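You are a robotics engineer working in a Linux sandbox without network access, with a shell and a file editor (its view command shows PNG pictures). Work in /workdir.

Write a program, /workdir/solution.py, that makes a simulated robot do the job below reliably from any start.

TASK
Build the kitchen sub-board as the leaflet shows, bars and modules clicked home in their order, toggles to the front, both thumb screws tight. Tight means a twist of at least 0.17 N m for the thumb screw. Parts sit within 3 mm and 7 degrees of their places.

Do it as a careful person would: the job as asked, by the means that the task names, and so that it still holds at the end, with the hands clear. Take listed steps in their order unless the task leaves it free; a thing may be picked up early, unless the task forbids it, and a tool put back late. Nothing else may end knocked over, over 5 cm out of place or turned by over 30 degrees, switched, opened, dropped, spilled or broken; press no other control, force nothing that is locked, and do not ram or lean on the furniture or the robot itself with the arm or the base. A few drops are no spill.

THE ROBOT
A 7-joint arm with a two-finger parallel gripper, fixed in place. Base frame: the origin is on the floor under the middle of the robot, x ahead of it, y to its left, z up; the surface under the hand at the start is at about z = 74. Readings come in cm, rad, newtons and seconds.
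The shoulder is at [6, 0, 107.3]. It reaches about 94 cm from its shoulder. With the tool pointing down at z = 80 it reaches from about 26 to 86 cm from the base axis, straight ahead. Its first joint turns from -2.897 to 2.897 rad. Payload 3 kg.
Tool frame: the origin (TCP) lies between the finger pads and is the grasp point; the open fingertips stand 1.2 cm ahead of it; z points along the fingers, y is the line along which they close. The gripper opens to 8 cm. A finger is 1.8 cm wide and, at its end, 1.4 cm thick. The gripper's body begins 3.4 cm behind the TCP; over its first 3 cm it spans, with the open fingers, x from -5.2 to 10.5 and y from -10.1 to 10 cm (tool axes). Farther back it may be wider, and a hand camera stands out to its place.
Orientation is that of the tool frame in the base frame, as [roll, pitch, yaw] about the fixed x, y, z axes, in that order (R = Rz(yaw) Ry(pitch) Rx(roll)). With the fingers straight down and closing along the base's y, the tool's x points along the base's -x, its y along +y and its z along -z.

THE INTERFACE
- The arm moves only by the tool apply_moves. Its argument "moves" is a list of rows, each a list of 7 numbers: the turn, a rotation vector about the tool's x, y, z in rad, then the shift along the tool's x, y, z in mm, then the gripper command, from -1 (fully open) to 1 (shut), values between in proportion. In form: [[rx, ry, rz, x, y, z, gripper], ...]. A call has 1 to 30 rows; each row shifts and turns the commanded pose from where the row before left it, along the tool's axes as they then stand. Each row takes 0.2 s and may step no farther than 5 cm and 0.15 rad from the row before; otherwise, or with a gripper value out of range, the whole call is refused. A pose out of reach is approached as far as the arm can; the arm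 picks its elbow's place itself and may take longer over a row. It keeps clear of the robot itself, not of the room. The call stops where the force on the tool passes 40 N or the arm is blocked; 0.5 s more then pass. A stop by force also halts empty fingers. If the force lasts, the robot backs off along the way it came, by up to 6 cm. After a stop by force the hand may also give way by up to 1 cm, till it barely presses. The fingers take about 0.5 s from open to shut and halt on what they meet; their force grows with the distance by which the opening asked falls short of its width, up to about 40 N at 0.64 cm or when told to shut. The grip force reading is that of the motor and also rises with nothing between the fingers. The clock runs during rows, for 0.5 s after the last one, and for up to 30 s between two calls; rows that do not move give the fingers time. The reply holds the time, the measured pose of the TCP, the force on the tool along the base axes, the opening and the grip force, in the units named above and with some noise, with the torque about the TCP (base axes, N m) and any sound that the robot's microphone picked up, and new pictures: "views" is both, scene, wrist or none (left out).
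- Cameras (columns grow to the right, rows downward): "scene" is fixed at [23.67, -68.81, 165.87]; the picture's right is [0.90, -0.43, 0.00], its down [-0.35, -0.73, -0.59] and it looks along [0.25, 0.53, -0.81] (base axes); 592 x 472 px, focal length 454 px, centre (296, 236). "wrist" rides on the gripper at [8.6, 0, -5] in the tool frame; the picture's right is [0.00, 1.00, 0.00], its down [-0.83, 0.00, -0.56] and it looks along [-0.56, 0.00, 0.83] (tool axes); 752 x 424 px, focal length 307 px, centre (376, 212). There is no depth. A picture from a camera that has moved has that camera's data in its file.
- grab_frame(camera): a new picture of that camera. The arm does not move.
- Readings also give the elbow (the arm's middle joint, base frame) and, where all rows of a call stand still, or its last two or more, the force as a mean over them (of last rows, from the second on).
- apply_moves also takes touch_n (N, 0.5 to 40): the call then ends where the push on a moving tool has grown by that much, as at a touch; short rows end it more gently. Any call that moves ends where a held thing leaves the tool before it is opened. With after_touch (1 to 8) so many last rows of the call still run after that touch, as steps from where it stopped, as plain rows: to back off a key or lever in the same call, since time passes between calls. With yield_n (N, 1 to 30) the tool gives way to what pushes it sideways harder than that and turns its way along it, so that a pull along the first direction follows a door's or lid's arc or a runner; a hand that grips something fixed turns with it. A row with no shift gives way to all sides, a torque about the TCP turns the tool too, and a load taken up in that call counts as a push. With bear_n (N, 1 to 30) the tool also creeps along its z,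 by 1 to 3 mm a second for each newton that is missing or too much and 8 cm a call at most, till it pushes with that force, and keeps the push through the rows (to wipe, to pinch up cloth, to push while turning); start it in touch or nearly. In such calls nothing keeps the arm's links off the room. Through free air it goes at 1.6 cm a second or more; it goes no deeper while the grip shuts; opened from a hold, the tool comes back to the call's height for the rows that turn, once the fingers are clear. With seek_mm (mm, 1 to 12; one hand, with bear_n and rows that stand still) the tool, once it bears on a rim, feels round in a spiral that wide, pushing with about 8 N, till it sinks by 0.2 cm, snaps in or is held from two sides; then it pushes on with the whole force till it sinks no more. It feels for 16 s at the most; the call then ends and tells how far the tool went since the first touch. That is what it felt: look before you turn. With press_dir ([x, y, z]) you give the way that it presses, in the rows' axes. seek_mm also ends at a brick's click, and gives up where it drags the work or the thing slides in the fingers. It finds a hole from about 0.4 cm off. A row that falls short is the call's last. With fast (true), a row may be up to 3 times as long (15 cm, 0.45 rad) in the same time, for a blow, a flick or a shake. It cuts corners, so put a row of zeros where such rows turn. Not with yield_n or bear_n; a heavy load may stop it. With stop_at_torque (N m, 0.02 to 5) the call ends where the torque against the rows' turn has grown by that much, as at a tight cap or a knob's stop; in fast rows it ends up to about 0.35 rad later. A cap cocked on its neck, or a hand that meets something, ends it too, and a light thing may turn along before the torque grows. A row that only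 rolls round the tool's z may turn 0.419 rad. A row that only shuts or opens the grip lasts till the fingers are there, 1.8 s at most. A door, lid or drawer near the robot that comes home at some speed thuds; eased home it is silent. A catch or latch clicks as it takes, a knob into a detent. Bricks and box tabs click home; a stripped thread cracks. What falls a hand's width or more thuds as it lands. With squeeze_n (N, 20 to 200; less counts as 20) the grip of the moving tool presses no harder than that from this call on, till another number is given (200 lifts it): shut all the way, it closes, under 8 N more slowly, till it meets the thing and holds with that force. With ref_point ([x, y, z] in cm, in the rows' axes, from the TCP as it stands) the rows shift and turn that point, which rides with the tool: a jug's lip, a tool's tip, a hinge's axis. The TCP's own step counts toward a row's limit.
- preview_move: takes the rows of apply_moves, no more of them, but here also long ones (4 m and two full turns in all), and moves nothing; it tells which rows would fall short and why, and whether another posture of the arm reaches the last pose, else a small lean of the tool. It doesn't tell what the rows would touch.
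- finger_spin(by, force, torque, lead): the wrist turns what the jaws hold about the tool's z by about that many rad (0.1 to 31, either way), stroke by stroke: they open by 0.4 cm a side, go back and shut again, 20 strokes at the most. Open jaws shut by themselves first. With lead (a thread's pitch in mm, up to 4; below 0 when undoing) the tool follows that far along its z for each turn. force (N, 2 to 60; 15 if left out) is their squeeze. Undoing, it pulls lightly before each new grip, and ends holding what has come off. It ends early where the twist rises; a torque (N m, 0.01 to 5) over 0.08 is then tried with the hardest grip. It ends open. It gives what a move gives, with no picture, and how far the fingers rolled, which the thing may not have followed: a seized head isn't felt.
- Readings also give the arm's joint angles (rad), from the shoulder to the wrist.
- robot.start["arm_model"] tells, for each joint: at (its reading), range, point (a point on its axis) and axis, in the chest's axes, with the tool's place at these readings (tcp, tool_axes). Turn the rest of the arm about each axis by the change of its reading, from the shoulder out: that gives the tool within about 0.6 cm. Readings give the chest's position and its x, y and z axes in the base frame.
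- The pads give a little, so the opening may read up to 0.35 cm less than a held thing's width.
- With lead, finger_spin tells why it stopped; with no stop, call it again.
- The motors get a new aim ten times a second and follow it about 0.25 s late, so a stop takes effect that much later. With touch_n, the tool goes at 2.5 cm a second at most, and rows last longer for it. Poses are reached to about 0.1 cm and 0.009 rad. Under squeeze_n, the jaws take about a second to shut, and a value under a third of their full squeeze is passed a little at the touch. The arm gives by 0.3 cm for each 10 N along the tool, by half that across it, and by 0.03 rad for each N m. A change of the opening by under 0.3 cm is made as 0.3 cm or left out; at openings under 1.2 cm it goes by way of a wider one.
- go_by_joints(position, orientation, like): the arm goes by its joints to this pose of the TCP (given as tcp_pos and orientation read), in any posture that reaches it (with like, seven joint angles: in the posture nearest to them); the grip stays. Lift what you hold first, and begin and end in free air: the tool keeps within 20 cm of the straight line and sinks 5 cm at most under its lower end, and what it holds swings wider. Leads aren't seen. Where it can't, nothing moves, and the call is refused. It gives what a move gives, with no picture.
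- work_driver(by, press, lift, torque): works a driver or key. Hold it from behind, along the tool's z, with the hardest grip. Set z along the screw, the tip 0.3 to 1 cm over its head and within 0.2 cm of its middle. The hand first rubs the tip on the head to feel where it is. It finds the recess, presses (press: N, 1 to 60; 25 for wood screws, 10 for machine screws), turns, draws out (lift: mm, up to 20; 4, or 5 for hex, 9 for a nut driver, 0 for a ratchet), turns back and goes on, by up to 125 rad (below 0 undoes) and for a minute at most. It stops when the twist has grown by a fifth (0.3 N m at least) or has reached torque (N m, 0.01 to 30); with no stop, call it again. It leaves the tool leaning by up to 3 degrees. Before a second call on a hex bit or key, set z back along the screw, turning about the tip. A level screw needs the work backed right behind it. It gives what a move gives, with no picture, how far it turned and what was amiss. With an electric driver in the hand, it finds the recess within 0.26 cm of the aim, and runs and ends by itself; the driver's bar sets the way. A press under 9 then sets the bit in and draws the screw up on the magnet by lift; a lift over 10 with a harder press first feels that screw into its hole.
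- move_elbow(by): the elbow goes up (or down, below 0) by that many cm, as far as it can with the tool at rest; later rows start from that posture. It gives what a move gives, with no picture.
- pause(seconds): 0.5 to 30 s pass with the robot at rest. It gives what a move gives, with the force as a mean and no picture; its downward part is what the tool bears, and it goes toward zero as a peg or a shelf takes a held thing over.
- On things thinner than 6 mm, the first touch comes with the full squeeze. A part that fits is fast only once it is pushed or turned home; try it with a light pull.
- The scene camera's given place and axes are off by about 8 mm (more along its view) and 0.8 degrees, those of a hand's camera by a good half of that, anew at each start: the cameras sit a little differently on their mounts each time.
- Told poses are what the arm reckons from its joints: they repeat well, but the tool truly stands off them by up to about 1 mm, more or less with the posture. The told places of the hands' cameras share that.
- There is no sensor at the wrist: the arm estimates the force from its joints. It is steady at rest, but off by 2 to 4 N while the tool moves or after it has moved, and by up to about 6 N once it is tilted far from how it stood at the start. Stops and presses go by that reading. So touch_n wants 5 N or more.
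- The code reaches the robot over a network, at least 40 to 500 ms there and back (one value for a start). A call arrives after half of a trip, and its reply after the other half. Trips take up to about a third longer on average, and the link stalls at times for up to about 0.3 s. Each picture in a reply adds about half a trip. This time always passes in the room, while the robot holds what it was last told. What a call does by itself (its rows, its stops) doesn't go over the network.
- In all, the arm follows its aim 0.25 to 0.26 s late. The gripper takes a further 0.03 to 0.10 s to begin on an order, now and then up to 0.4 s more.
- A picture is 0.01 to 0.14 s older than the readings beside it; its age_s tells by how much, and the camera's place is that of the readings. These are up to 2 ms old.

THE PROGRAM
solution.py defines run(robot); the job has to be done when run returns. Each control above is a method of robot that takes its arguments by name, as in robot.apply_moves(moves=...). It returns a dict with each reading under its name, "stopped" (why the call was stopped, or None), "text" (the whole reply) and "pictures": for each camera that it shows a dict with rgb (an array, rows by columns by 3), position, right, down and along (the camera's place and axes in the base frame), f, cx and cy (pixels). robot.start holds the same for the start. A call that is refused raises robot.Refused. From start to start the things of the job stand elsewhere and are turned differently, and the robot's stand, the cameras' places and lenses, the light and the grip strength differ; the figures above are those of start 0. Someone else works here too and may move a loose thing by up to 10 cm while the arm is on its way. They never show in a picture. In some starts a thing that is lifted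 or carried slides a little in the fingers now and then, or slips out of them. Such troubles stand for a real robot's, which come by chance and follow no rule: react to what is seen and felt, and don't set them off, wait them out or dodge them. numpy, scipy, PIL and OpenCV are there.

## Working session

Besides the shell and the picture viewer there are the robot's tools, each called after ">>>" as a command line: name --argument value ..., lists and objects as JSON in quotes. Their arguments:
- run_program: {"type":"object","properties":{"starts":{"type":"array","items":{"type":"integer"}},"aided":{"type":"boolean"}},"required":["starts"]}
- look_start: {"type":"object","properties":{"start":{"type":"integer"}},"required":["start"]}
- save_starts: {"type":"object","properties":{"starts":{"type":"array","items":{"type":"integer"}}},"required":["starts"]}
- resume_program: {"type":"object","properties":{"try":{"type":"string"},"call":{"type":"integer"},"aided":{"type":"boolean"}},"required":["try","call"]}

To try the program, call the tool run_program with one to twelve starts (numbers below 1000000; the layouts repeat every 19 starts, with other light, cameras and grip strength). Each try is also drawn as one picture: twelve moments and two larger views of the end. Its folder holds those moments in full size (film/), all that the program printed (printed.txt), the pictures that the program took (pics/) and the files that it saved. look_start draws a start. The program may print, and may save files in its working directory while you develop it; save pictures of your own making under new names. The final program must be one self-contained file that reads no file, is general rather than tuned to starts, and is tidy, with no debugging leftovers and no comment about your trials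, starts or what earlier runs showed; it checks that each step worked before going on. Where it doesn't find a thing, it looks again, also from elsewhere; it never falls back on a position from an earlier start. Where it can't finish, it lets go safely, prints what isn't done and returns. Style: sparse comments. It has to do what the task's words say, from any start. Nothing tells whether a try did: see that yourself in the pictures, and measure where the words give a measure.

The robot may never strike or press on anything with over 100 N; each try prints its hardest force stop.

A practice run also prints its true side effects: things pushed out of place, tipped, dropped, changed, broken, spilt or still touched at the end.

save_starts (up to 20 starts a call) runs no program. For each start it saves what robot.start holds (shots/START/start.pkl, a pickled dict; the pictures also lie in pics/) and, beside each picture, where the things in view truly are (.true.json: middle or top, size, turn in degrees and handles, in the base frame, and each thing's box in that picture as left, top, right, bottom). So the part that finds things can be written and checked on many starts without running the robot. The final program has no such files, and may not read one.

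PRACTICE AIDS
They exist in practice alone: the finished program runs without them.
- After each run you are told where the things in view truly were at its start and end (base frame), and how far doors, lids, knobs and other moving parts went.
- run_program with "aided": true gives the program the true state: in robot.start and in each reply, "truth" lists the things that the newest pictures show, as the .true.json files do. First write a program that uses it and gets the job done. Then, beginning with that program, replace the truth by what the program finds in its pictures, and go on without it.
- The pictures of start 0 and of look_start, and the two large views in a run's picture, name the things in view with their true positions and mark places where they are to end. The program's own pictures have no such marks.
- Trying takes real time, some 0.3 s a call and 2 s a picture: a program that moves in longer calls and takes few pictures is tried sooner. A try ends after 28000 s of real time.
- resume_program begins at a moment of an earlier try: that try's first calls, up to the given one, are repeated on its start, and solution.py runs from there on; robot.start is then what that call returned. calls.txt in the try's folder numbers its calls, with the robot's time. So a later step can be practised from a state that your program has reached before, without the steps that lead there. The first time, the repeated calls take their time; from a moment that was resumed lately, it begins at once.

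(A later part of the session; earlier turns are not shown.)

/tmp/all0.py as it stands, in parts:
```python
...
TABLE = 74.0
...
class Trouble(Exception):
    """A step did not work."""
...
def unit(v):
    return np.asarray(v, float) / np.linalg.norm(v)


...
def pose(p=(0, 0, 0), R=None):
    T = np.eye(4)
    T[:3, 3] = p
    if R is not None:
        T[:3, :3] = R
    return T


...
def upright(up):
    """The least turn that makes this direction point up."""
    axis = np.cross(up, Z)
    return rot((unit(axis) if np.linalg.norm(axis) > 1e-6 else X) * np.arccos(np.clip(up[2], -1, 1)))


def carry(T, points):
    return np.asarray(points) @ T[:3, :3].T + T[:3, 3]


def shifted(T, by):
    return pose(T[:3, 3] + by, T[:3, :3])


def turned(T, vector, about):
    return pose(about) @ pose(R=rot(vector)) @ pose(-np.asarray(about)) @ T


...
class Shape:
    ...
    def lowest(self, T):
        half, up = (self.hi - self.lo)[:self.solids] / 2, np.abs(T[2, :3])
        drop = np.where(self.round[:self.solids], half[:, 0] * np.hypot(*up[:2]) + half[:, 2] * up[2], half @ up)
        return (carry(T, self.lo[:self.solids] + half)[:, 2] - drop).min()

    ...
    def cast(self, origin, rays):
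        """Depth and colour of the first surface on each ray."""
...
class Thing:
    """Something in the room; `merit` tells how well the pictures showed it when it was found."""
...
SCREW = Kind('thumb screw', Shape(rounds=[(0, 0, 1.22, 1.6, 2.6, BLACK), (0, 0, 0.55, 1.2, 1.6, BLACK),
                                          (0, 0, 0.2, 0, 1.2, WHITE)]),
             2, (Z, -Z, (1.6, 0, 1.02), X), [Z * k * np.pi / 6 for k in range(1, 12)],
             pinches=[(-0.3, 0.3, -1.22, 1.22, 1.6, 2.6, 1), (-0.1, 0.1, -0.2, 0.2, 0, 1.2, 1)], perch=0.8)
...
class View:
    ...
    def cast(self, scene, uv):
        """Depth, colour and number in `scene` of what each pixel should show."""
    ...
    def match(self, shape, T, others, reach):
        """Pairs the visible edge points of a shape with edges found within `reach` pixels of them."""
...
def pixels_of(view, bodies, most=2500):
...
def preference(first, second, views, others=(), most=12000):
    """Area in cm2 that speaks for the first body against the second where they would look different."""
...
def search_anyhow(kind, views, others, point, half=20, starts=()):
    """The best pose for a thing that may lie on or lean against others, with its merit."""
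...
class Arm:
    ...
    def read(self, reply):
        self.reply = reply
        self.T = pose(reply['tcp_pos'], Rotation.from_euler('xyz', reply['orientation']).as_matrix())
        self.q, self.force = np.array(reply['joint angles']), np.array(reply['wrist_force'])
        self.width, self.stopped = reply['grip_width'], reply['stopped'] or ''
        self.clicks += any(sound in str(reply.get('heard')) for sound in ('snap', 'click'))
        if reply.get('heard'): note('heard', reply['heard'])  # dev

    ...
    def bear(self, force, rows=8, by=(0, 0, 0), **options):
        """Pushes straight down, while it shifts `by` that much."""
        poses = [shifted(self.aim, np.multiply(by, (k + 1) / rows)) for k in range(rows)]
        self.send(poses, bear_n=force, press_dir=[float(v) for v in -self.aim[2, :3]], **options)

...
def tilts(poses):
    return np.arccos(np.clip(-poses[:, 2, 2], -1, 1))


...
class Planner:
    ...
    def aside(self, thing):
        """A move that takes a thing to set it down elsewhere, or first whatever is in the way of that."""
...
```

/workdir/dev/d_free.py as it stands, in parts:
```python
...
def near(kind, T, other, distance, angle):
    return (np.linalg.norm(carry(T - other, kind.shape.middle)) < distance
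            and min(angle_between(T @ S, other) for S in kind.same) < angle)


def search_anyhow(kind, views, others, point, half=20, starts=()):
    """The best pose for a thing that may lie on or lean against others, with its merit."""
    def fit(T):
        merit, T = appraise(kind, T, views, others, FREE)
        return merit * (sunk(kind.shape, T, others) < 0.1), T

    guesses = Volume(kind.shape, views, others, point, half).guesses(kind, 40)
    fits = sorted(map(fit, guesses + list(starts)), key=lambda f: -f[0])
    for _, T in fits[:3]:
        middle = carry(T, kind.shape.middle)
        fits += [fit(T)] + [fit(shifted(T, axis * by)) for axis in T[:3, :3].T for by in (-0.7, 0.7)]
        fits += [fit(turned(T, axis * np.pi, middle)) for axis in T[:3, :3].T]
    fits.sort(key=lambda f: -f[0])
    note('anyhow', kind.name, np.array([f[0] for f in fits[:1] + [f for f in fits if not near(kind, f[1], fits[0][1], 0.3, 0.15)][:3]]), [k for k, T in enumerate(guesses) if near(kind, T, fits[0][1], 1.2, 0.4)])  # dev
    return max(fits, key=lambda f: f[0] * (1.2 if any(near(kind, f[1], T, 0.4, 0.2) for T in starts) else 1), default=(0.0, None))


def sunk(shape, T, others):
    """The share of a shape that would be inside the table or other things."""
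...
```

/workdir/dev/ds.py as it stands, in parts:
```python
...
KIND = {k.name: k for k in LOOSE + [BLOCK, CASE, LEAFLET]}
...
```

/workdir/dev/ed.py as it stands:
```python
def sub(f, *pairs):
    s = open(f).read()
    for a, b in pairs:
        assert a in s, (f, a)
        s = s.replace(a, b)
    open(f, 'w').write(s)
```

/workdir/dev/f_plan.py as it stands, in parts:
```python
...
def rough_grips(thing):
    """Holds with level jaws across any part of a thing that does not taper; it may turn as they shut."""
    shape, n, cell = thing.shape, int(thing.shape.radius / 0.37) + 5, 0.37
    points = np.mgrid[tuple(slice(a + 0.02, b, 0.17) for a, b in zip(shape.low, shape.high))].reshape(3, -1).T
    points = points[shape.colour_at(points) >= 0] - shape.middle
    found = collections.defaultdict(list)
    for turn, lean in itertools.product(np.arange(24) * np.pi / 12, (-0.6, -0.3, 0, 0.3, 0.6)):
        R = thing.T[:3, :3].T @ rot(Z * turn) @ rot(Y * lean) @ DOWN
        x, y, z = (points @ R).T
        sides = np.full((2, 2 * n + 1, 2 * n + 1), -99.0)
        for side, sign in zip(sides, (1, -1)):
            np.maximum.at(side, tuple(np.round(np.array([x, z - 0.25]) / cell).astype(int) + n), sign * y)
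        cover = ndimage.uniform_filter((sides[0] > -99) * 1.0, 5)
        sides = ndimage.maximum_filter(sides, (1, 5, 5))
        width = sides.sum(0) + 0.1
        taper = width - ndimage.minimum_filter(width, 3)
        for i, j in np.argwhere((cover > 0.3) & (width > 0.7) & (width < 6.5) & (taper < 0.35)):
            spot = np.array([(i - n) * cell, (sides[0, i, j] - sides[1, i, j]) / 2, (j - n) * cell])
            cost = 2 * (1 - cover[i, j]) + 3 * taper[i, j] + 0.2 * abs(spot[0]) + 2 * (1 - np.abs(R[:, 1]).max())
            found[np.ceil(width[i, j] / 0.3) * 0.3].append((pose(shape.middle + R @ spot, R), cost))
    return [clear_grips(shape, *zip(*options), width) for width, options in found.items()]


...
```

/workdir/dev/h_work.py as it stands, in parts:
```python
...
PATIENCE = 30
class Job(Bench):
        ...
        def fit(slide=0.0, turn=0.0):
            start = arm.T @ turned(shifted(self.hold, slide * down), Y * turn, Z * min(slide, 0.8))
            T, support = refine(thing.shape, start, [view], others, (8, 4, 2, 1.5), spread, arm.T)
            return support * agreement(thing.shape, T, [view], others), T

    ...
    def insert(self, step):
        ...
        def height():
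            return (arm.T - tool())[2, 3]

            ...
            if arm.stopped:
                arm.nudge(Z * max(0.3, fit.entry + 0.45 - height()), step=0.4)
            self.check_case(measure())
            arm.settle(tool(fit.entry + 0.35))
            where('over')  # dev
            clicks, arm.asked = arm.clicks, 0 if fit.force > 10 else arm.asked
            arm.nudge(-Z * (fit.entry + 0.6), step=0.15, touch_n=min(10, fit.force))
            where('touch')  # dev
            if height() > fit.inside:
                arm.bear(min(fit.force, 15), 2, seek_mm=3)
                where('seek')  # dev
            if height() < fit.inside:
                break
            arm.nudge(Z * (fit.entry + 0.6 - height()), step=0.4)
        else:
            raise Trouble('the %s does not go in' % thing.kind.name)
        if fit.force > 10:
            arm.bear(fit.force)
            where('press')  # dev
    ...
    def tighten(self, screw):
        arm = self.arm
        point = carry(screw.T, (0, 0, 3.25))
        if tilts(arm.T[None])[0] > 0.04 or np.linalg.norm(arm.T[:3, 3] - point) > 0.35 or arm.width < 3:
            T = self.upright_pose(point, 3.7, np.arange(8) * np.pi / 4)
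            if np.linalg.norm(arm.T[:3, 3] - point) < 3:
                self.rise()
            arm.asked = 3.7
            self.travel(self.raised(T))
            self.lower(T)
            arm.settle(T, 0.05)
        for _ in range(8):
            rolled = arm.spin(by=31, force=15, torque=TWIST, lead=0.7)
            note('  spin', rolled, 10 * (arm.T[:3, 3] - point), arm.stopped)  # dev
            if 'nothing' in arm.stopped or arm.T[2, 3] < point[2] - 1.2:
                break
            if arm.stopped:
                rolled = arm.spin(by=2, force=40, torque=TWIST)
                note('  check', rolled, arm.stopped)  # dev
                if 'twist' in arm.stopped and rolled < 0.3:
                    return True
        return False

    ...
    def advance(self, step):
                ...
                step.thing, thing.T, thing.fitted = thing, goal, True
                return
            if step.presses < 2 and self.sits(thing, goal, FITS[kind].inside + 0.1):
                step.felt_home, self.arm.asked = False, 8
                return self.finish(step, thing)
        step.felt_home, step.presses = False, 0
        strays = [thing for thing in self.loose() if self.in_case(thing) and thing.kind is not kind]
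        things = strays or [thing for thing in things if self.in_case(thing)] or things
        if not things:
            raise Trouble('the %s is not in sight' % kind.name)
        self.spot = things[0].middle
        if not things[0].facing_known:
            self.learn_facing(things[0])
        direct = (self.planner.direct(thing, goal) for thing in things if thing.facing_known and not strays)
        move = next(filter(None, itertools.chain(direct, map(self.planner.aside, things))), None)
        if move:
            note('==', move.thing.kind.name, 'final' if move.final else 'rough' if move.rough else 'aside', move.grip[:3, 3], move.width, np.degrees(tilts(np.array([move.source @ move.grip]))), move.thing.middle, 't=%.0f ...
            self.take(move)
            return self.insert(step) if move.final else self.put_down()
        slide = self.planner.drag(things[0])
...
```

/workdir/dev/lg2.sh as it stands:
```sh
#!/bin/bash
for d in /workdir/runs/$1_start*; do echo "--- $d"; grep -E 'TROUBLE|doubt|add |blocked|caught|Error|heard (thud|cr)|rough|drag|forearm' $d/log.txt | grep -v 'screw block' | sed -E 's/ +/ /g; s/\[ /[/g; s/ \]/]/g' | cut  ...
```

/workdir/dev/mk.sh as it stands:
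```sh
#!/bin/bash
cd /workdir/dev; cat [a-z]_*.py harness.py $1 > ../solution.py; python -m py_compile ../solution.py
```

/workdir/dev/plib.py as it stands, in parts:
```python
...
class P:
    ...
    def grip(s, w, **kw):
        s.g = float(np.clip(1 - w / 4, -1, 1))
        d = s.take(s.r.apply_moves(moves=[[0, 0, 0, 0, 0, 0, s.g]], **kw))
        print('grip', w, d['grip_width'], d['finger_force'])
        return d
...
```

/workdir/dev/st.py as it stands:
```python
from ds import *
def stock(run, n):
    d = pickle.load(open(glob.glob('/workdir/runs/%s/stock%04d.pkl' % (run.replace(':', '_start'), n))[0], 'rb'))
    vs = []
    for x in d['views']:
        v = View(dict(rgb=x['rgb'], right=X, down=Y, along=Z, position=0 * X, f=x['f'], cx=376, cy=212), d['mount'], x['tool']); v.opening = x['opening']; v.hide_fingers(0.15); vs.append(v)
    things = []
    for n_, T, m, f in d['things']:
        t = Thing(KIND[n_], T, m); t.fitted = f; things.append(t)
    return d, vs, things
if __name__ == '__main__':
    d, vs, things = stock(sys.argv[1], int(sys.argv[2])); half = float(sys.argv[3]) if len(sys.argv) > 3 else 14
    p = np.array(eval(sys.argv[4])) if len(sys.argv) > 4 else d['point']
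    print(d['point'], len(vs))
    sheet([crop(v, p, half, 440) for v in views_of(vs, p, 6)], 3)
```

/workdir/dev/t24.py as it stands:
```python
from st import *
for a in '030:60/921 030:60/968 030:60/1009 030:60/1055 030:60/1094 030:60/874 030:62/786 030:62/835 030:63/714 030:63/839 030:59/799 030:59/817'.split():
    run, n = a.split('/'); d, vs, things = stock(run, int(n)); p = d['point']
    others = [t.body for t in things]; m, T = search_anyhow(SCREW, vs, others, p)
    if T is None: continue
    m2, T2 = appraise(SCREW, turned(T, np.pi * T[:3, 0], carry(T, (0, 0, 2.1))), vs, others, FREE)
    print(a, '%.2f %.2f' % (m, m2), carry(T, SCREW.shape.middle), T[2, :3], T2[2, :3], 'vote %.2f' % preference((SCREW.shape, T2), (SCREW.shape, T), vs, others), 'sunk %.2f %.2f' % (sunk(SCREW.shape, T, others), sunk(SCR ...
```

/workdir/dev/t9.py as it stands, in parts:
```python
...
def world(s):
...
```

```bash
cd /workdir/dev; export OMP_NUM_THREADS=1 OPENBLAS_NUM_THREADS=1
python - <<'EOF'
from ed import sub
sub('d_free.py',
("""        return merit * (sunk(kind.shape, T, others) < 0.1), T
""",
"""        if merit > 0.1:
            merit *= (sunk(kind.shape, T, others) < 0.1) * min(1, exposure((kind.shape, T), views, others) / 0.25)
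        return merit, T
"""),
("""    return max(fits, key=lambda f: f[0] * (1.2 if any(near(kind, f[1], T, 0.4, 0.2) for T in starts) else 1), default=(0.0, None))
""",
"""    merit, T = max(fits, key=lambda f: f[0] * (1 + 0.2 * any(near(kind, f[1], S, 0.4, 0.2) for S in starts)),
                   default=(0.0, None))
    if kind is SCREW and merit > 0:
        # Its head fits either way up; the stem tells which is right.
        other = fit(turned(T, np.pi * T[:3, 0], carry(T, (0, 0, 2.1))))[1]
        T = other if preference((kind.shape, other), (kind.shape, T), views, others) > 0 else T
    return merit, T


def exposure(body, views, others):
    \"\"\"The share of a body that the other things leave in view.\"\"\"
    shown = total = 0
    for view in views:
        uv = pixels_of(view, [body], 300)[0]
        total += (view.cast([body], uv)[2] == 0).sum()
        shown += (view.cast([body] + list(others), uv)[2] == 0).sum()
    return shown / max(total, 1)
"""))
sub('f_plan.py', ("(-0.6, -0.3, 0, 0.3, 0.6)", "0.3 * np.arange(-3, 4)"))
sub('h_work.py',
("""            if height() > fit.inside:
                arm.bear(min(fit.force, 15), 2, seek_mm=3)
""",
"""            if thing.kind is SCREW and height() < 0.1:
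                raise Trouble('the thumb screw does not meet its thread')
            if height() > fit.inside:
                arm.bear(min(fit.force, 15), 2, seek_mm=3)
"""),
("for _ in range(8):\n            rolled = arm.spin", "for _ in range(6):\n            rolled = arm.spin"),
("""        if not things:
            raise Trouble('the %s is not in sight' % kind.name)
""",
"""        if not things:
            step.moves += PATIENCE // 4
            raise Trouble('the %s is not in sight' % kind.name)
"""))
EOF
python t24.py 2>&1 | grep -v anyhow | head -4
cat > t25.py <<'EOF'
from st import *
import re
# exposure of everything that was found anyhow
for f in sorted(glob.glob('/workdir/runs/0[23][0-9]*/log.txt')):
    L = open(f).read().splitlines()
    for a, b in zip(L, L[1:]):
        m = re.match(r'(\d+) add (.*?) (0\.\d+) \[(.*?)\] \[(.*?)\]', b)
        if ' anyhow ' in a and m and os.path.exists(f.replace('log.txt', 'stock%04d.pkl' % int(m[1]))):
            d, vs, things = stock(f.split('/')[3].replace('_start', ':'), int(m[1])); kind = KIND[m[2]]; mid = np.array(m[4].split(), float)
            R = upright(unit(np.array(m[5].split(), float))); T = pose(mid - R @ kind.shape.middle, R)
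            others = [t.body for t in things if np.linalg.norm(t.middle - mid) > 3 or t.fitted]
            e = exposure((kind.shape, T), vs, others)
            if e < 0.7: print(f.split('/')[3], b, '%.2f' % e, flush=True)
EOF
timeout 500 python t25.py | sed -E 's/ +/ /g'; grep -h touch ../runs/02[6-9]*/log.txt | wc -l; for f in ../runs/02[6-9]*/log.txt; do awk '/==/{s=($0~/thumb screw final/)} s&&/ touch /{print}' $f; done | sed -E 's/.*touch \[([^]]*)\].*/\1/' | awk '{print $3}' | sort -n | tr '\n' ' '
```

```text
030:60/921 0.71 0.69 [57.32 47.31 75.79] [ 0.62 -0.3  -0.73] [0.62 0.3  0.72] vote -1.18 sunk 0.00 0.03
030:60/968 0.71 0.71 [54.11 30.83 82.  ] [ 0.02 -0.03 -1.  ] [0.   0.02 1.  ] vote -1.21 sunk 0.00 0.04
030:60/1009 0.70 0.70 [53.07 30.26 82.  ] [ 0.03  0.01 -1.  ] [ 0.02 -0.    1.  ] vote -1.10 sunk 0.00 0.00
030:60/1055 0.72 0.72 [53.84 30.25 82.  ] [ 0.03 -0.   -1.  ] [ 0.01 -0.02  1.  ] vote -1.24 sunk 0.00 0.04
030_start61 841 add 20 A breaker 0.69 [70.98 75.06 78.09] [ 0. -1. 0.] 0.00
030_start61 902 add 20 A breaker 0.68 [70.61 74.82 78.09] [-0. -1. 0.] 0.00
030_start61 955 add 20 A breaker 0.70 [71.16 75.09 77.99] [ 0.03 -1. -0.03] 0.00
030_start61 1016 add 20 A breaker 0.73 [70.93 74.98 77.99] [ 0.03 -1. -0.05] 0.00
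030_start61 1075 add 20 A breaker 0.72 [70.48 74.61 78.17] [-0.01 -1. -0.06] 0.00
030_start61 1137 add 20 A breaker 0.71 [70.58 74.67 78.03] [ 0.04 -1. -0.05] 0.00
030_start61 1187 add 20 A breaker 0.65 [69.44 74.18 78.09] [-0. -1. -0.] 0.00
030_start61 1250 add 20 A breaker 0.74 [70.49 74.65 78.21] [-0.02 -1. -0.08] 0.00
030_start61 1311 add 20 A breaker 0.71 [70.53 74.63 78.23] [-0.01 -1. -0.08] 0.00
030_start61 1372 add 20 A breaker 0.66 [70.74 75.01 78.09] [-0. -1. 0.] 0.00
030_start61 1431 add 20 A breaker 0.74 [71.07 74.87 78.11] [ 0.01 -1. -0.09] 0.00
030_start61 1492 add 20 A breaker 0.65 [69.31 74.29 78.09] [-0. -1. -0.] 0.00
030_start61 1553 add 20 A breaker 0.72 [70.76 74.99 78.1 ] [ 0. -1. -0.01] 0.00
030_start61 1616 add 20 A breaker 0.72 [70.98 74.78 77.97] [ 0.04 -1. -0.09] 0.00
030_start61 1666 add 20 A breaker 0.71 [70.73 74.91 78.03] [ 0.02 -1. -0.02] 0.00
415
4.24 4.62 4.66 4.73 4.74 4.74 4.77 4.86 4.88 4.91 4.93 4.96 4.97 4.98 5.04 5.06 5.11 5.13 5.15 5.16 5.18 5.19 5.3 5.43 5.68 7.18 7.97 8.27 8.32 8.45 8.53 8.83 8.94 8.99 9.15 9.17 9.29 9.45 9.54 9.73 
```

```bash
cd /workdir/dev; export OMP_NUM_THREADS=1 OPENBLAS_NUM_THREADS=1; cat > t26.py <<'EOF'
from t9 import *
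from st import stock
P, case = world(6); d, vs, things = stock('030:63', 839); P.things[:] = [t for t in things if t.kind is not SCREW or t.fitted]
m, T = search_anyhow(SCREW, vs, [t.body for t in P.things], d['point']); T = shifted(T, Z * (TABLE - SCREW.shape.lowest(T))); th = Thing(SCREW, T); P.things.append(th); t = time.time()
m = P.aside(th); print(m and (m.rough, m.width, m.grip[:3, 3], np.degrees(tilts(np.array([m.source @ m.grip])))), time.time() - t)
EOF
python t26.py; ./mk.sh x6.py
```

```text
anyhow thumb screw [0.62 0.62 0.62 0.62] [0, 26]
(True, np.float64(2.6999999999999997), array([-0.12, -0.71,  2.31]), array([51.57])) 4.915407180786133
```

>>> run_program --starts '[64,65,66,67,68]' --aided false

```text
start 64: the program ran to its end; ended at 2280 s after 1118 calls; force stops 0; side effects: none; picture: runs/031_start64/film.png
truly, at the start (base frame, cm): cable grommet middle [27.3, 26.0, 75.2], turned -145.0 degrees; cable grommet middle [50.2, 1.0, 75.2], turned 107.0 degrees; cable grommet middle [32.5, 17.6, 75.2], turned -157.0 degrees; cable grommet middle [59.0, -3.0, 75.2], turned 173.0 degrees; board cover middle [72.6, 11.0, 75.9], turned 139.0 degrees; ten amp breaker middle [29.3, 56.6, 77.7], turned -66.0 degrees; twenty amp breaker middle [40.6, 59.0, 77.7], turned -47.0 degrees; sixteen amp breaker middle [20.8, 60.7, 77.7], turned -37.0 degrees; thirty-two amp breaker middle [36.1, 66.5, 77.7], turned -30.0 degrees; blank module middle [19.3, 70.5, 74.9], turned -119.0 degrees; sixteen amp breaker middle [4.6, 67.3, 77.7], turned -22.0 degrees; twenty amp breaker middle [19.1, 47.0, 77.7], turned -37.0 degrees; main switch module middle [14.2, 52.5, 77.7], turned -65.0 degrees; safety switch module middle [9.5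, 60.6, 77.7], turned -73.0 degrees; surge arrester carrier middle [16.2, 35.7, 74.9], turned -165.0 degrees; surge cartridge middle [8.4, 44.3, 74.9], turned -105.0 degrees
truly, at the end (base frame, cm): cable grommet middle [28.2, 36.0, 76.9], turned -45.0 degrees; cable grommet middle [39.7, 47.5, 76.9], turned 135.0 degrees; cable grommet middle [36.0, 28.2, 76.9], turned 135.0 degrees; cable grommet middle [47.5, 39.7, 76.9], turned -45.0 degrees; board cover middle [72.6, 11.0, 75.9], turned 139.0 degrees; ten amp breaker middle [29.3, 56.6, 77.7], turned -66.0 degrees; twenty amp breaker middle [38.5, 37.2, 79.6], turned -45.0 degrees; sixteen amp breaker middle [39.7, 35.9, 79.6], turned -45.0 degrees; thirty-two amp breaker middle [37.2, 38.5, 79.6], turned -45.0 degrees; blank module middle [19.3, 70.5, 74.9], turned -119.0 degrees; sixteen amp breaker middle [4.6, 67.3, 77.7], turned -22.0 degrees; twenty amp breaker middle [34.5, 76.1, 77.7], turned 112.0 degrees; main switch module middle [31.5, 44.2, 79.6], turned -45.0 degrees; safety switch module middle [34.0, 41.6, 79.6], turned -45.0 degrees; surge arrester carrier middle [35.9, 39.7, 78.1], turned -45.0 degrees; surge cartridge middle [35.9, 39.7, 80.7], turned 135.0 degrees
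Stopped: the 20 A breaker could not be brought to its place.
Not done: 20 A breaker, 16 A breaker, 10 A breaker, blank module, cover, thumb screw, thumb screw.
1118 real 1313s cpu 124s 435 MB

start 65: the program ran to its end; ended at 2238 s after 878 calls; force stops 0; side effects: none; picture: runs/031_start65/film.png
truly, at the start (base frame, cm): cable grommet middle [61.8, 3.3, 75.2], turned -38.0 degrees; cable grommet middle [40.1, 8.5, 75.2], turned -132.0 degrees; cable grommet middle [34.1, 19.7, 75.2], turned -12.0 degrees; cable grommet middle [57.0, 2.4, 75.2], turned 59.0 degrees; board cover middle [76.3, 14.7, 75.9], turned 85.0 degrees; ten amp breaker middle [42.3, 55.8, 77.7], turned -17.0 degrees; twenty amp breaker middle [30.2, 58.9, 77.7], turned -46.0 degrees; sixteen amp breaker middle [31.4, 66.2, 77.7], turned -40.0 degrees; thirty-two amp breaker middle [22.1, 63.4, 77.7], turned -45.0 degrees; blank module middle [21.8, 71.9, 77.3], turned -74.0 degrees; sixteen amp breaker middle [15.6, 76.0, 77.7], turned -15.0 degrees; twenty amp breaker middle [20.8, 40.1, 77.7], turned -38.0 degrees; main switch module middle [21.3, 49.1, 75.8], turned -23.0 degrees; safety switch module middle [13.5, 56.2, 77.7], turned -29.0 degrees; surge arrester carrier middle [-2.3, 69.8, 74.9], turned -130.0 degrees; surge cartridge middle [23.6, 27.2, 74.9], turned 62.0 degrees
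truly, at the end (base frame, cm): cable grommet middle [39.5, 24.7, 76.9], turned 135.0 degrees; cable grommet middle [31.7, 32.5, 76.9], turned 135.0 degrees; board cover middle [41.4, 34.4, 80.1], turned 135.0 degrees; ten amp breaker middle [47.1, 28.6, 79.6], turned -45.0 degrees; twenty amp breaker middle [42.0, 33.7, 79.6], turned -45.0 degrees; sixteen amp breaker middle [43.3, 32.4, 79.6], turned -45.0 degrees; thirty-two amp breaker middle [40.7, 34.9, 79.6], turned -45.0 degrees; blank module middle [48.4, 27.3, 79.2], turned -45.0 degrees; sixteen amp breaker middle [45.8, 29.8, 79.6], turned -45.0 degrees; twenty amp breaker middle [44.5, 31.1, 79.6], turned -45.0 degrees; main switch module middle [35.0, 40.7, 79.6], turned -45.0 degrees; safety switch module middle [37.5, 38.1, 79.6], turned -45.0 degrees; surge cartridge middle [39.5, 36.2, 80.7], turned -45.0 degrees; thumb screw middle [54.2, 30.2, 80.8], turned 71.0 degrees; thumb screw middle [28.5, 38.4, 80.8], turned -172.0 degrees; leaflet middle [65.6, 60.0, 87.3], turned -36.0 degrees
The sub-board is built.
878 real 1247s cpu 167s 626 MB

start 66: the program ran to its end; ended at 2421 s after 987 calls; force stops 0; side effects: none; picture: runs/031_start66/film.png
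truly, at the start (base frame, cm): cable grommet middle [40.4, 29.0, 75.2], turned -139.0 degrees; cable grommet middle [55.3, 14.2, 75.2], turned 125.0 degrees; cable grommet middle [62.1, 13.9, 75.2], turned -78.0 degrees; cable grommet middle [65.1, 35.4, 75.2], turned 50.0 degrees; board cover middle [82.3, 28.0, 75.9], turned -38.0 degrees; ten amp breaker middle [44.0, 65.0, 77.7], turned -37.0 degrees; twenty amp breaker middle [39.5, 66.7, 77.7], turned -49.0 degrees; sixteen amp breaker middle [37.6, 70.4, 77.7], turned -40.0 degrees; thirty-two amp breaker middle [33.3, 73.9, 77.7], turned -48.0 degrees; blank module middle [31.8, 79.6, 77.3], turned -41.0 degrees; sixteen amp breaker middle [29.2, 83.9, 77.7], turned -32.0 degrees; twenty amp breaker middle [35.5, 54.4, 77.7], turned -51.0 degrees; main switch module middle [31.6, 60.5, 77.7], turned -48.0 degrees; safety switch module middle [22.7, 66.5, 77.7], turned -16.0 degrees; surge arrester carrier middle [31.5, 43.5, 74.9], turned -111.0 degrees; surge cartridge middle [12.8, 80.5, 74.9], turned 32.0 degrees
truly, at the end (base frame, cm): cable grommet middle [42.3, 43.1, 76.9], turned 135.0 degrees; cable grommet middle [50.1, 35.3, 76.9], turned -45.0 degrees; board cover middle [51.9, 44.9, 80.1], turned -45.0 degrees; ten amp breaker middle [57.7, 39.2, 79.6], turned -45.0 degrees; twenty amp breaker middle [55.2, 41.7, 79.6], turned -45.0 degrees; sixteen amp breaker middle [53.9, 43.0, 79.6], turned -45.0 degrees; thirty-two amp breaker middle [51.3, 45.5, 79.6], turned -45.0 degrees; blank module middle [59.0, 37.9, 79.2], turned -45.0 degrees; sixteen amp breaker middle [56.4, 40.4, 79.6], turned -45.0 degrees; twenty amp breaker middle [52.6, 44.3, 79.6], turned -45.0 degrees; main switch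 module middle [45.6, 51.3, 79.6], turned -45.0 degrees; safety switch module middle [48.2, 48.7, 79.6], turned -45.0 degrees; surge cartridge middle [50.1, 46.8, 80.7], turned 135.0 degrees; thumb screw middle [64.8, 40.8, 80.8], turned 68.0 degrees; thumb screw middle [39.1, 49.0, 80.8], turned 142.0 degrees; leaflet middle [62.7, 70.6, 87.3], turned -49.0 degrees
The sub-board is built.
987 real 1395s cpu 181s 670 MB

start 67: the program ran to its end; ended at 4798 s after 1764 calls; force stops 0; side effects: board screw1 on the floor; picture: runs/031_start67/film.png
truly, at the start (base frame, cm): cable grommet middle [54.9, 7.1, 75.2], turned 89.0 degrees; cable grommet middle [61.0, 10.1, 75.2], turned 16.0 degrees; cable grommet middle [37.7, 17.2, 75.2], turned -91.0 degrees; cable grommet middle [61.9, -5.1, 75.2], turned 129.0 degrees; board cover middle [66.5, 25.3, 75.9], turned -47.0 degrees; ten amp breaker middle [35.7, 61.8, 77.7], turned -61.0 degrees; twenty amp breaker middle [28.0, 62.8, 77.7], turned -58.0 degrees; sixteen amp breaker middle [18.0, 55.2, 77.7], turned -70.0 degrees; thirty-two amp breaker middle [33.0, 74.8, 77.7], turned -68.0 degrees; blank module middle [23.6, 82.9, 74.9], turned 79.0 degrees; sixteen amp breaker middle [15.6, 74.8, 77.7], turned -18.0 degrees; twenty amp breaker middle [27.0, 53.3, 77.7], turned -46.0 degrees; main switch module middle [18.7, 41.2, 77.7], turned -79.0 degrees; safety switch module middle [10.0, 64.2, 77.7], turned -32.0 degrees; surge arrester carrier middle [-3.8, 61.2, 74.9], turned 33.0 degrees; surge cartridge middle [3.8, 70.3, 74.9], turned 90.0 degrees
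truly, at the end (base frame, cm): cable grommet middle [39.5, 31.7, 76.9], turned -45.0 degrees; cable grommet middle [31.7, 39.5, 76.9], turned -45.0 degrees; board cover middle [41.4, 41.3, 80.1], turned -45.0 degrees; ten amp breaker middle [47.1, 35.6, 79.6], turned -45.0 degrees; twenty amp breaker middle [44.5, 38.2, 79.6], turned -45.0 degrees; sixteen amp breaker middle [43.3, 39.5, 79.6], turned -45.0 degrees; thirty-two amp breaker middle [40.7, 42.0, 79.6], turned -45.0 degrees; blank module middle [48.4, 34.4, 79.2], turned -45.0 degrees; sixteen amp breaker middle [45.8, 36.9, 79.6], turned -45.0 degrees; twenty amp breaker middle [42.0, 40.7, 79.6], turned -45.0 degrees; main switch module middle [35.0, 47.7, 79.6], turned -45.0 degrees; safety switch module middle [37.5, 45.2, 79.6], turned -45.0 degrees; surge cartridge middle [39.5, 43.2, 80.7], turned 135.0 degrees; thumb screw middle [28.5, 45.5, 80.8], turned -160.0 degrees; screw holder middle [8.6, 48.8, 75.0], turned -50.0 degrees
Stopped: the thumb screw is not in sight.
Not done: thumb screw.
1764 real 2821s cpu 862s 698 MB

start 68: the program ran to its end; ended at 2376 s after 869 calls; force stops 0; side effects: none; picture: runs/031_start68/film.png
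truly, at the start (base frame, cm): cable grommet middle [37.6, 25.6, 75.2], turned 128.0 degrees; cable grommet middle [59.1, 7.1, 75.2], turned -139.0 degrees; cable grommet middle [25.2, 37.6, 75.2], turned -38.0 degrees; cable grommet middle [68.5, 11.1, 75.2], turned 125.0 degrees; board cover middle [79.6, 31.1, 75.9], turned 23.0 degrees; ten amp breaker middle [35.3, 61.6, 77.7], turned -37.0 degrees; twenty amp breaker middle [38.9, 71.1, 77.7], turned -49.0 degrees; sixteen amp breaker middle [31.9, 71.9, 77.7], turned -32.0 degrees; thirty-two amp breaker middle [31.0, 79.8, 77.7], turned -58.0 degrees; blank module middle [23.4, 80.8, 77.3], turned -49.0 degrees; sixteen amp breaker middle [18.3, 81.8, 77.7], turned -45.0 degrees; twenty amp breaker middle [24.9, 49.9, 77.7], turned -12.0 degrees; main switch module middle [23.4, 58.5, 77.7], turned -47.0 degrees; safety switch module middle [17.5, 63.7, 77.7], turned -39.0 degrees; surge arrester carrier middle [10.4, 74.6, 74.9], turned -111.0 degrees; surge cartridge middle [-0.5, 64.0, 74.9], turned -32.0 degrees
truly, at the end (base frame, cm): cable grommet middle [43.0, 35.3, 76.9], turned 135.0 degrees; cable grommet middle [35.2, 43.1, 76.9], turned -45.0 degrees; board cover middle [44.9, 45.0, 80.1], turned -45.0 degrees; ten amp breaker middle [50.6, 39.2, 79.6], turned -45.0 degrees; twenty amp breaker middle [48.1, 41.7, 79.6], turned -45.0 degrees; sixteen amp breaker middle [46.8, 43.0, 79.6], turned -45.0 degrees; thirty-two amp breaker middle [44.3, 45.5, 79.6], turned -45.0 degrees; blank module middle [51.9, 37.9, 79.2], turned -45.0 degrees; sixteen amp breaker middle [49.3, 40.5, 79.6], turned -45.0 degrees; twenty amp breaker middle [45.5, 44.3, 79.6], turned -45.0 degrees; main switch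 module middle [38.5, 51.3, 79.6], turned -45.0 degrees; safety switch module middle [41.1, 48.7, 79.6], turned -45.0 degrees; surge cartridge middle [43.0, 46.8, 80.7], turned -46.0 degrees; thumb screw middle [57.8, 40.8, 80.8], turned 71.0 degrees; thumb screw middle [32.0, 49.0, 80.8], turned 167.0 degrees; leaflet middle [66.9, 71.4, 87.3], turned -49.0 degrees
The sub-board is built.
869 real 1339s cpu 170s 675 MB
```

```bash
cd /workdir/dev; ./lg2.sh 031 130 | awk '/^---/{n=0} {n++; if (n<22) print}'
```

```text
--- /workdir/runs/031_start64
445 TROUBLE DROPPED 20 A breaker [29.29 42.88 90.7] t=1013
458 add 20 A breaker 0.83 [42. 51.08 76.93] [-0.85 0.53 -0.03]
--- /workdir/runs/031_start65
482 TROUBLE DROPPED 20 A breaker [29.4 38.8 90.61] t=1008
495 add 20 A breaker 0.77 [20.55 38.78 74.87] [1. -0. 0.]
604 TROUBLE DROPPED 16 A breaker [46.68 29.36 90.32] t=1227
618 add 16 A breaker 0.69 [50.82 31.17 79.8] [-0.82 -0.56 0.12]
755 TROUBLE DROPPED cover [37.47 30.42 88.63] t=1564
768 add cover 0.63 [41.36 34.32 80.18] [-0. -0. 1.]
788 heard thud
788 TROUBLE DROPPED thumb screw [11.71 44.3 87.52] t=1662
800 add thumb screw 0.67 [9.08 44.38 77.3] [-0.02 0.02 1.]
836 heard thud
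836 TROUBLE DROPPED thumb screw [17.2 55.73 87.63] t=1961
848 add thumb screw 0.65 [14.45 56.5 75.3] [0. -0. 1.]
--- /workdir/runs/031_start66
219 TROUBLE it slipped out of the fingers [65.92 13.97 88.66] t=510
232 add earth bar 0.74 [59.82 24.01 75.18] [0. 0. -1.]
252 TROUBLE the earth bar is not where it was [70.67 10.76 87.12] t=592
264 add earth bar 0.83 [70.71 15.33 75.18] [-0. 0. -1.]
292 add earth bar 0.67 [70.66 9.63 77.99] [1. -0. 0.]
617 heard thud
617 TROUBLE it slipped out of the fingers [27.27 82.75 91.14] t=1296
628 add 16 A breaker 0.67 [22.09 79.82 77.68] [0. 0. 1.]
658 TROUBLE it slipped out of the fingers [15.36 71.07 90.67] t=1380
670 add 16 A breaker 0.82 [7.64 70.81 74.87] [-1. -0. 0.]
772 heard thud
772 TROUBLE DROPPED blank module [28.2 70.93 90.48] t=1611
784 add blank module 0.72 [26.67 72.18 77.29] [-0. 0. 1.]
831 TROUBLE DROPPED cover [47.99 41. 88.75] t=1742
844 add cover 0.59 [51.93 44.81 80.1] [-0. 0. 1.]
865 TROUBLE DROPPED thumb screw [39.23 48.73 87.7] t=1842
878 add thumb screw 0.68 [37.91 49.73 81.95] [0. 0.01 1.]
913 heard thud
913 TROUBLE DROPPED thumb screw [20.07 59.92 87.76] t=2108
925 add thumb screw 0.56 [31.19 75.59 75.3] [-0. 0. -1.]
--- /workdir/runs/031_start67
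460 TROUBLE DROPPED 20 A breaker [45.28 37.57 90.72] t=908
473 add 20 A breaker 0.59 [53.53 55.33 74.87] [1. -0. -0.]
501 heard thud
501 TROUBLE it slipped out of the fingers [69.59 -2.33 88.39] t=999
514 add 20 A breaker 0.70 [69.96 -0.54 74.87] [1. -0. -0.]
571 TROUBLE DROPPED 16 A breaker [46.48 36.16 90.5] t=1140
647 add 16 A breaker 0.70 [61.27 15.31 76.38] [-0.91 -0.01 0.42]
680 TROUBLE it slipped out of the fingers [48.49 34.25 90.53] t=1448
692 add 16 A breaker 0.65 [50.5 32.73 78.94] [-0.9 -0.07 0.44]
794 TROUBLE it slipped out of the fingers [22.08 64.37 86.44] t=1687
807 add blank module 0.71 [17.31 62.78 74.87] [-1. -0. 0.]
878 TROUBLE DROPPED cover [48.95 36.58 92.78] t=1882
890 add cover 0.65 [55.09 33.91 80.07] [0. 0.52 0.86]
894 blocked [0.08 -0.05 1.26] [-0.9 -2.3 0.3] stopped in row 7: the force on the tool changed by as much a
894 TROUBLE something is in the way [51.58 34.51 85.9] t=1940
911 blocked [-0.03 -0.03 1.35] [-0.7 -2.5 1.4] stopped in row 7: the force on the tool changed by as much a
911 TROUBLE something is in the way [51.24 33.39 85.99] t=1978
928 blocked [0.08 0. 1.22] [-0.2 -0.5 -0.9] stopped in row 8: the force on the tool changed by as much a
928 TROUBLE something is in the way [51.69 35.62 85.86] t=2015
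945 blocked [0.1 0.03 1.27] [-0.2 -1.1 -0.1] stopped in row 8: the force on the tool changed by as much a
--- /workdir/runs/031_start68
398 TROUBLE DROPPED 32 A breaker [40.59 51.84 93.91] t=940
410 add 32 A breaker 0.71 [53.62 62.03 74.87] [-1. -0. -0.]
544 TROUBLE DROPPED 20 A breaker [48.84 41.03 90.6] t=1247
557 add 20 A breaker 0.64 [48.05 35.1 78.42] [-0.98 -0.14 0.17]
732 heard thud
732 TROUBLE DROPPED cover [74.7 32.53 92.63] t=1708
745 add cover 0.67 [75.96 36.71 76.57] [-0.04 0.02 1.]
782 TROUBLE DROPPED thumb screw [32.15 48.89 87.92] t=1840
795 add thumb screw 0.72 [32.08 48.36 81.37] [-0.59 0.43 0.68]
832 heard thud
832 TROUBLE DROPPED thumb screw [17.68 59.81 87.83] t=2124
844 add thumb screw 0.66 [15.67 60.23 75.3] [0. -0. 1.]
```

```bash
cd /workdir/dev; awk '/DROPPED 20 A|DROPPED 16 A/{f=1} f' ../runs/031_start64/log.txt | tail -n 130 | head -n 75 | sed -E 's/ +/ /g' | cut -c1-160
```

```text
699 down [ 0.81 0.66 -0.27] [-2.1 0.2 5.7] False [34.42 76.04 74. ] [0. 0. 1.]
701 == 20 A breaker aside [0. 0. 4.11] 1.74 [15.] [34.42 76.04 77.69] t=1514
704 relook 0.87/0.60 [1.22 0.74 0. ] 0.14
707 second 0.77 [-0.2 -0.06 -0.05] 0.18
709 width 1.74 25.30 off [-0.39 0.17 -0.04] [-0.12 -0.13 0.09]
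713 in hand 0.74 0.74 [-0.24 0.13 0.08] [-0.01 0.29 0.03]
719 down [ 0.51 0.44 -0.3 ] [-1.9 -1.2 4.2] False [34.42 76.04 74. ] [0. 0. 1.]
721 == 20 A breaker aside [0. 0. 4.11] 1.74 [15.] [34.42 76.04 77.69] t=1550
724 relook 0.86/0.60 [ 0.55 0.69 -0. ] 0.23
728 second 0.81 [0. 0.01 0.01] 0.06
731 width 1.74 25.20 off [-0.53 0.12 0.28] [0.04 0.22 0.18]
735 in hand 0.76 0.76 [-0.31 0.09 0.28] [-0. 0.23 0.02]
739 down [ 0.33 0.45 -0.34] [0.4 0. 2.9] False [34.42 76.04 74. ] [0. 0. 1.]
741 == 20 A breaker aside [0. 0. 4.11] 1.74 [15.] [34.42 76.04 77.69] t=1586
744 relook 0.86/0.60 [0.17 0.12 0. ] 0.06
748 second 0.79 [-0.01 0.01 -0.18] 0.08
749 width 1.74 24.80 off [ 0.12 0.17 -0.49] [ 0.05 -0.3 -0.05]
753 in hand 0.75 0.75 [-0.27 0.01 -0.05] [ 0.02 0.62 -0. ]
758 down [-0.04 0.37 -0.6 ] [-1.8 -2.3 3.7] False [34.42 76.04 74. ] [0. 0. 1.]
760 == 20 A breaker aside [0. 0. 4.11] 1.74 [15.] [34.42 76.04 77.69] t=1621
763 relook 0.84/0.60 [0.13 0.38 0. ] 0.09
766 second 0.79 [-0.19 -0.07 -0.05] 0.07
767 width 1.74 25.30 off [-0.11 -0.05 0.14] [ 0.1 -0.01 -0.03]
771 in hand 0.78 0.78 [-0.31 0.04 0.13] [-0. 0.09 -0. ]
778 down [-0.18 0.23 -0.15] [-2. -1. -1.] True [34.42 76.04 74. ] [0. 0. 1.]
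780 == 20 A breaker aside [0. 0. 4.11] 1.74 [15.] [34.42 76.04 77.69] t=1657
783 relook 0.86/0.60 [0.23 0.5 0. ] 0.06
787 second 0.73 [-0.31 -0.11 0.07] 0.12
788 width 1.74 25.00 off [-0.05 -0.1 0.35] [-0.22 -0.01 0.07]
792 in hand 0.76 0.76 [-0.34 0.05 0.33] [-0.01 0.22 0.01]
796 down [-0.05 0.27 -0.24] [-3.2 -1.3 0.9] True [34.42 76.04 74. ] [0. 0. 1.]
798 == 20 A breaker aside [0. 0. 4.11] 1.74 [15.] [34.42 76.04 77.69] t=1690
801 relook 0.85/0.60 [ 0.31 0.33 -0. ] 0.34
805 second 0.68 [-0.42 -0.14 -0.04] 0.24
807 width 1.74 25.00 off [-0.31 -0.12 -0.02] [ 0.1 -0.13 -0.28]
811 in hand 0.75 0.75 [-0.04 0.04 0.19] [-0.01 0.15 0. ]
817 down [ 0.76 0.33 -0.44] [-1.6 0.4 -0.1] True [34.42 76.04 74. ] [0. 0. 1.]
819 == 20 A breaker aside [0. 0. 4.11] 1.74 [15.] [34.42 76.04 77.69] t=1727
822 relook 0.86/0.60 [1.01 0.33 0. ] 0.47
826 second 0.77 [-0.19 -0.06 0. ] 0.10
829 width 1.74 25.30 off [-0.05 0.68 0.41] [ 0.04 0.27 -0.01]
833 in hand 0.76 0.76 [0.06 0.07 0.19] [-0.03 0.1 0.01]
839 down [ 0.09 0.58 -0.17] [-1. -1.1 3.2] False [34.42 76.04 74. ] [0. 0. 1.]
841 == 20 A breaker aside [0. 0. 4.11] 1.74 [15.] [34.42 76.04 77.69] t=1767
844 relook 0.88/0.60 [ 0.52 0.51 -0. ] 0.12
848 second 0.79 [-0.13 -0.06 -0.01] 0.03
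849 width 1.74 25.10 off [ 0.17 0.33 -0.86] [-0.05 -0.3 0.04]
853 in hand 0.78 0.78 [-0.21 0.06 0.13] [-0.01 -0.01 0.01]
858 down [-0.27 0.55 -0.08] [-1.8 -0.2 4.5] False [34.42 76.04 74. ] [0. 0. 1.]
860 == 20 A breaker aside [0. 0. 4.11] 1.74 [15.] [34.42 76.04 77.69] t=1802
863 relook 0.81/0.60 [ 0.23 0.5 -0. ] 0.06
867 second 0.66 [-0.38 -0.12 0.13] 0.32
870 width 1.74 24.90 off [-0.06 -0.64 -0.66] [0.18 0.1 0.09]
873 short [ 0.31 0.17 -0.1 ] [0. 0. 0.] [ 1.07 1.01 0.31 1.04 -0.55 0.99 -2.04] [0.54] False
875 in hand 0.75 0.75 [-0.3 0.08 0.4 ] [0.01 0.28 0.02]
883 down [-0.34 -0.05 -0.13] [-4.3 0.9 2.4] True [34.42 76.04 74. ] [0. 0. 1.]
885 == 20 A breaker aside [0. 0. 4.11] 1.74 [15.] [34.42 76.04 77.69] t=1844
888 relook 0.84/0.60 [ 0.06 0.27 -0. ] 0.13
891 second 0.75 [-0.23 -0.1 -0.05] 0.00
892 width 1.74 25.30 off [0.19 0.1 0.02] [-0.11 -0.01 0.09]
896 in hand 0.78 0.78 [-0.4 0.02 0.28] [ 0. 0.25 -0. ]
903 down [ 0.01 -0.18 -0.42] [-1.1 0.8 3.1] False [34.42 76.04 74. ] [0. 0. 1.]
905 == 20 A breaker aside [0. 0. 4.11] 1.74 [15.] [34.42 76.04 77.69] t=1880
908 relook 0.84/0.60 [0.44 0.01 0. ] 0.10
913 second 0.71 [-0.35 -0.13 -0. ] 0.20
916 width 1.74 25.00 off [-0.24 -0.47 -0.56] [-0.3 -0.01 -0.08]
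920 in hand 0.81 0.81 [0.15 0.07 0.27] [-0.02 0.06 0.01]
925 down [-0.11 -0.84 -0.03] [-1.5 0.6 -1. ] True [34.42 76.04 74. ] [0. 0. 1.]
927 == 20 A breaker aside [0. 0. 4.11] 1.74 [15.] [34.42 76.04 77.69] t=1919
930 relook 0.86/0.60 [ 0.21 -0.94 0. ] 0.16
933 second 0.78 [-0.02 -0.04 0.1 ] 0.10
934 width 1.74 24.70 off [-0.24 0.24 -0.47] [-0.25 0.1 -0.04]
938 in hand 0.73 0.73 [-0.31 0.08 0.17] [-0.04 0.08 0.02]
941 down [-0.82 0.18 -0.14] [-3.5 0.3 1.7] True [34.42 76.04 74. ] [0. 0. 1.]
943 == 20 A breaker aside [0. 0. 4.11] 1.74 [15.] [34.42 76.04 77.69] t=1951
```

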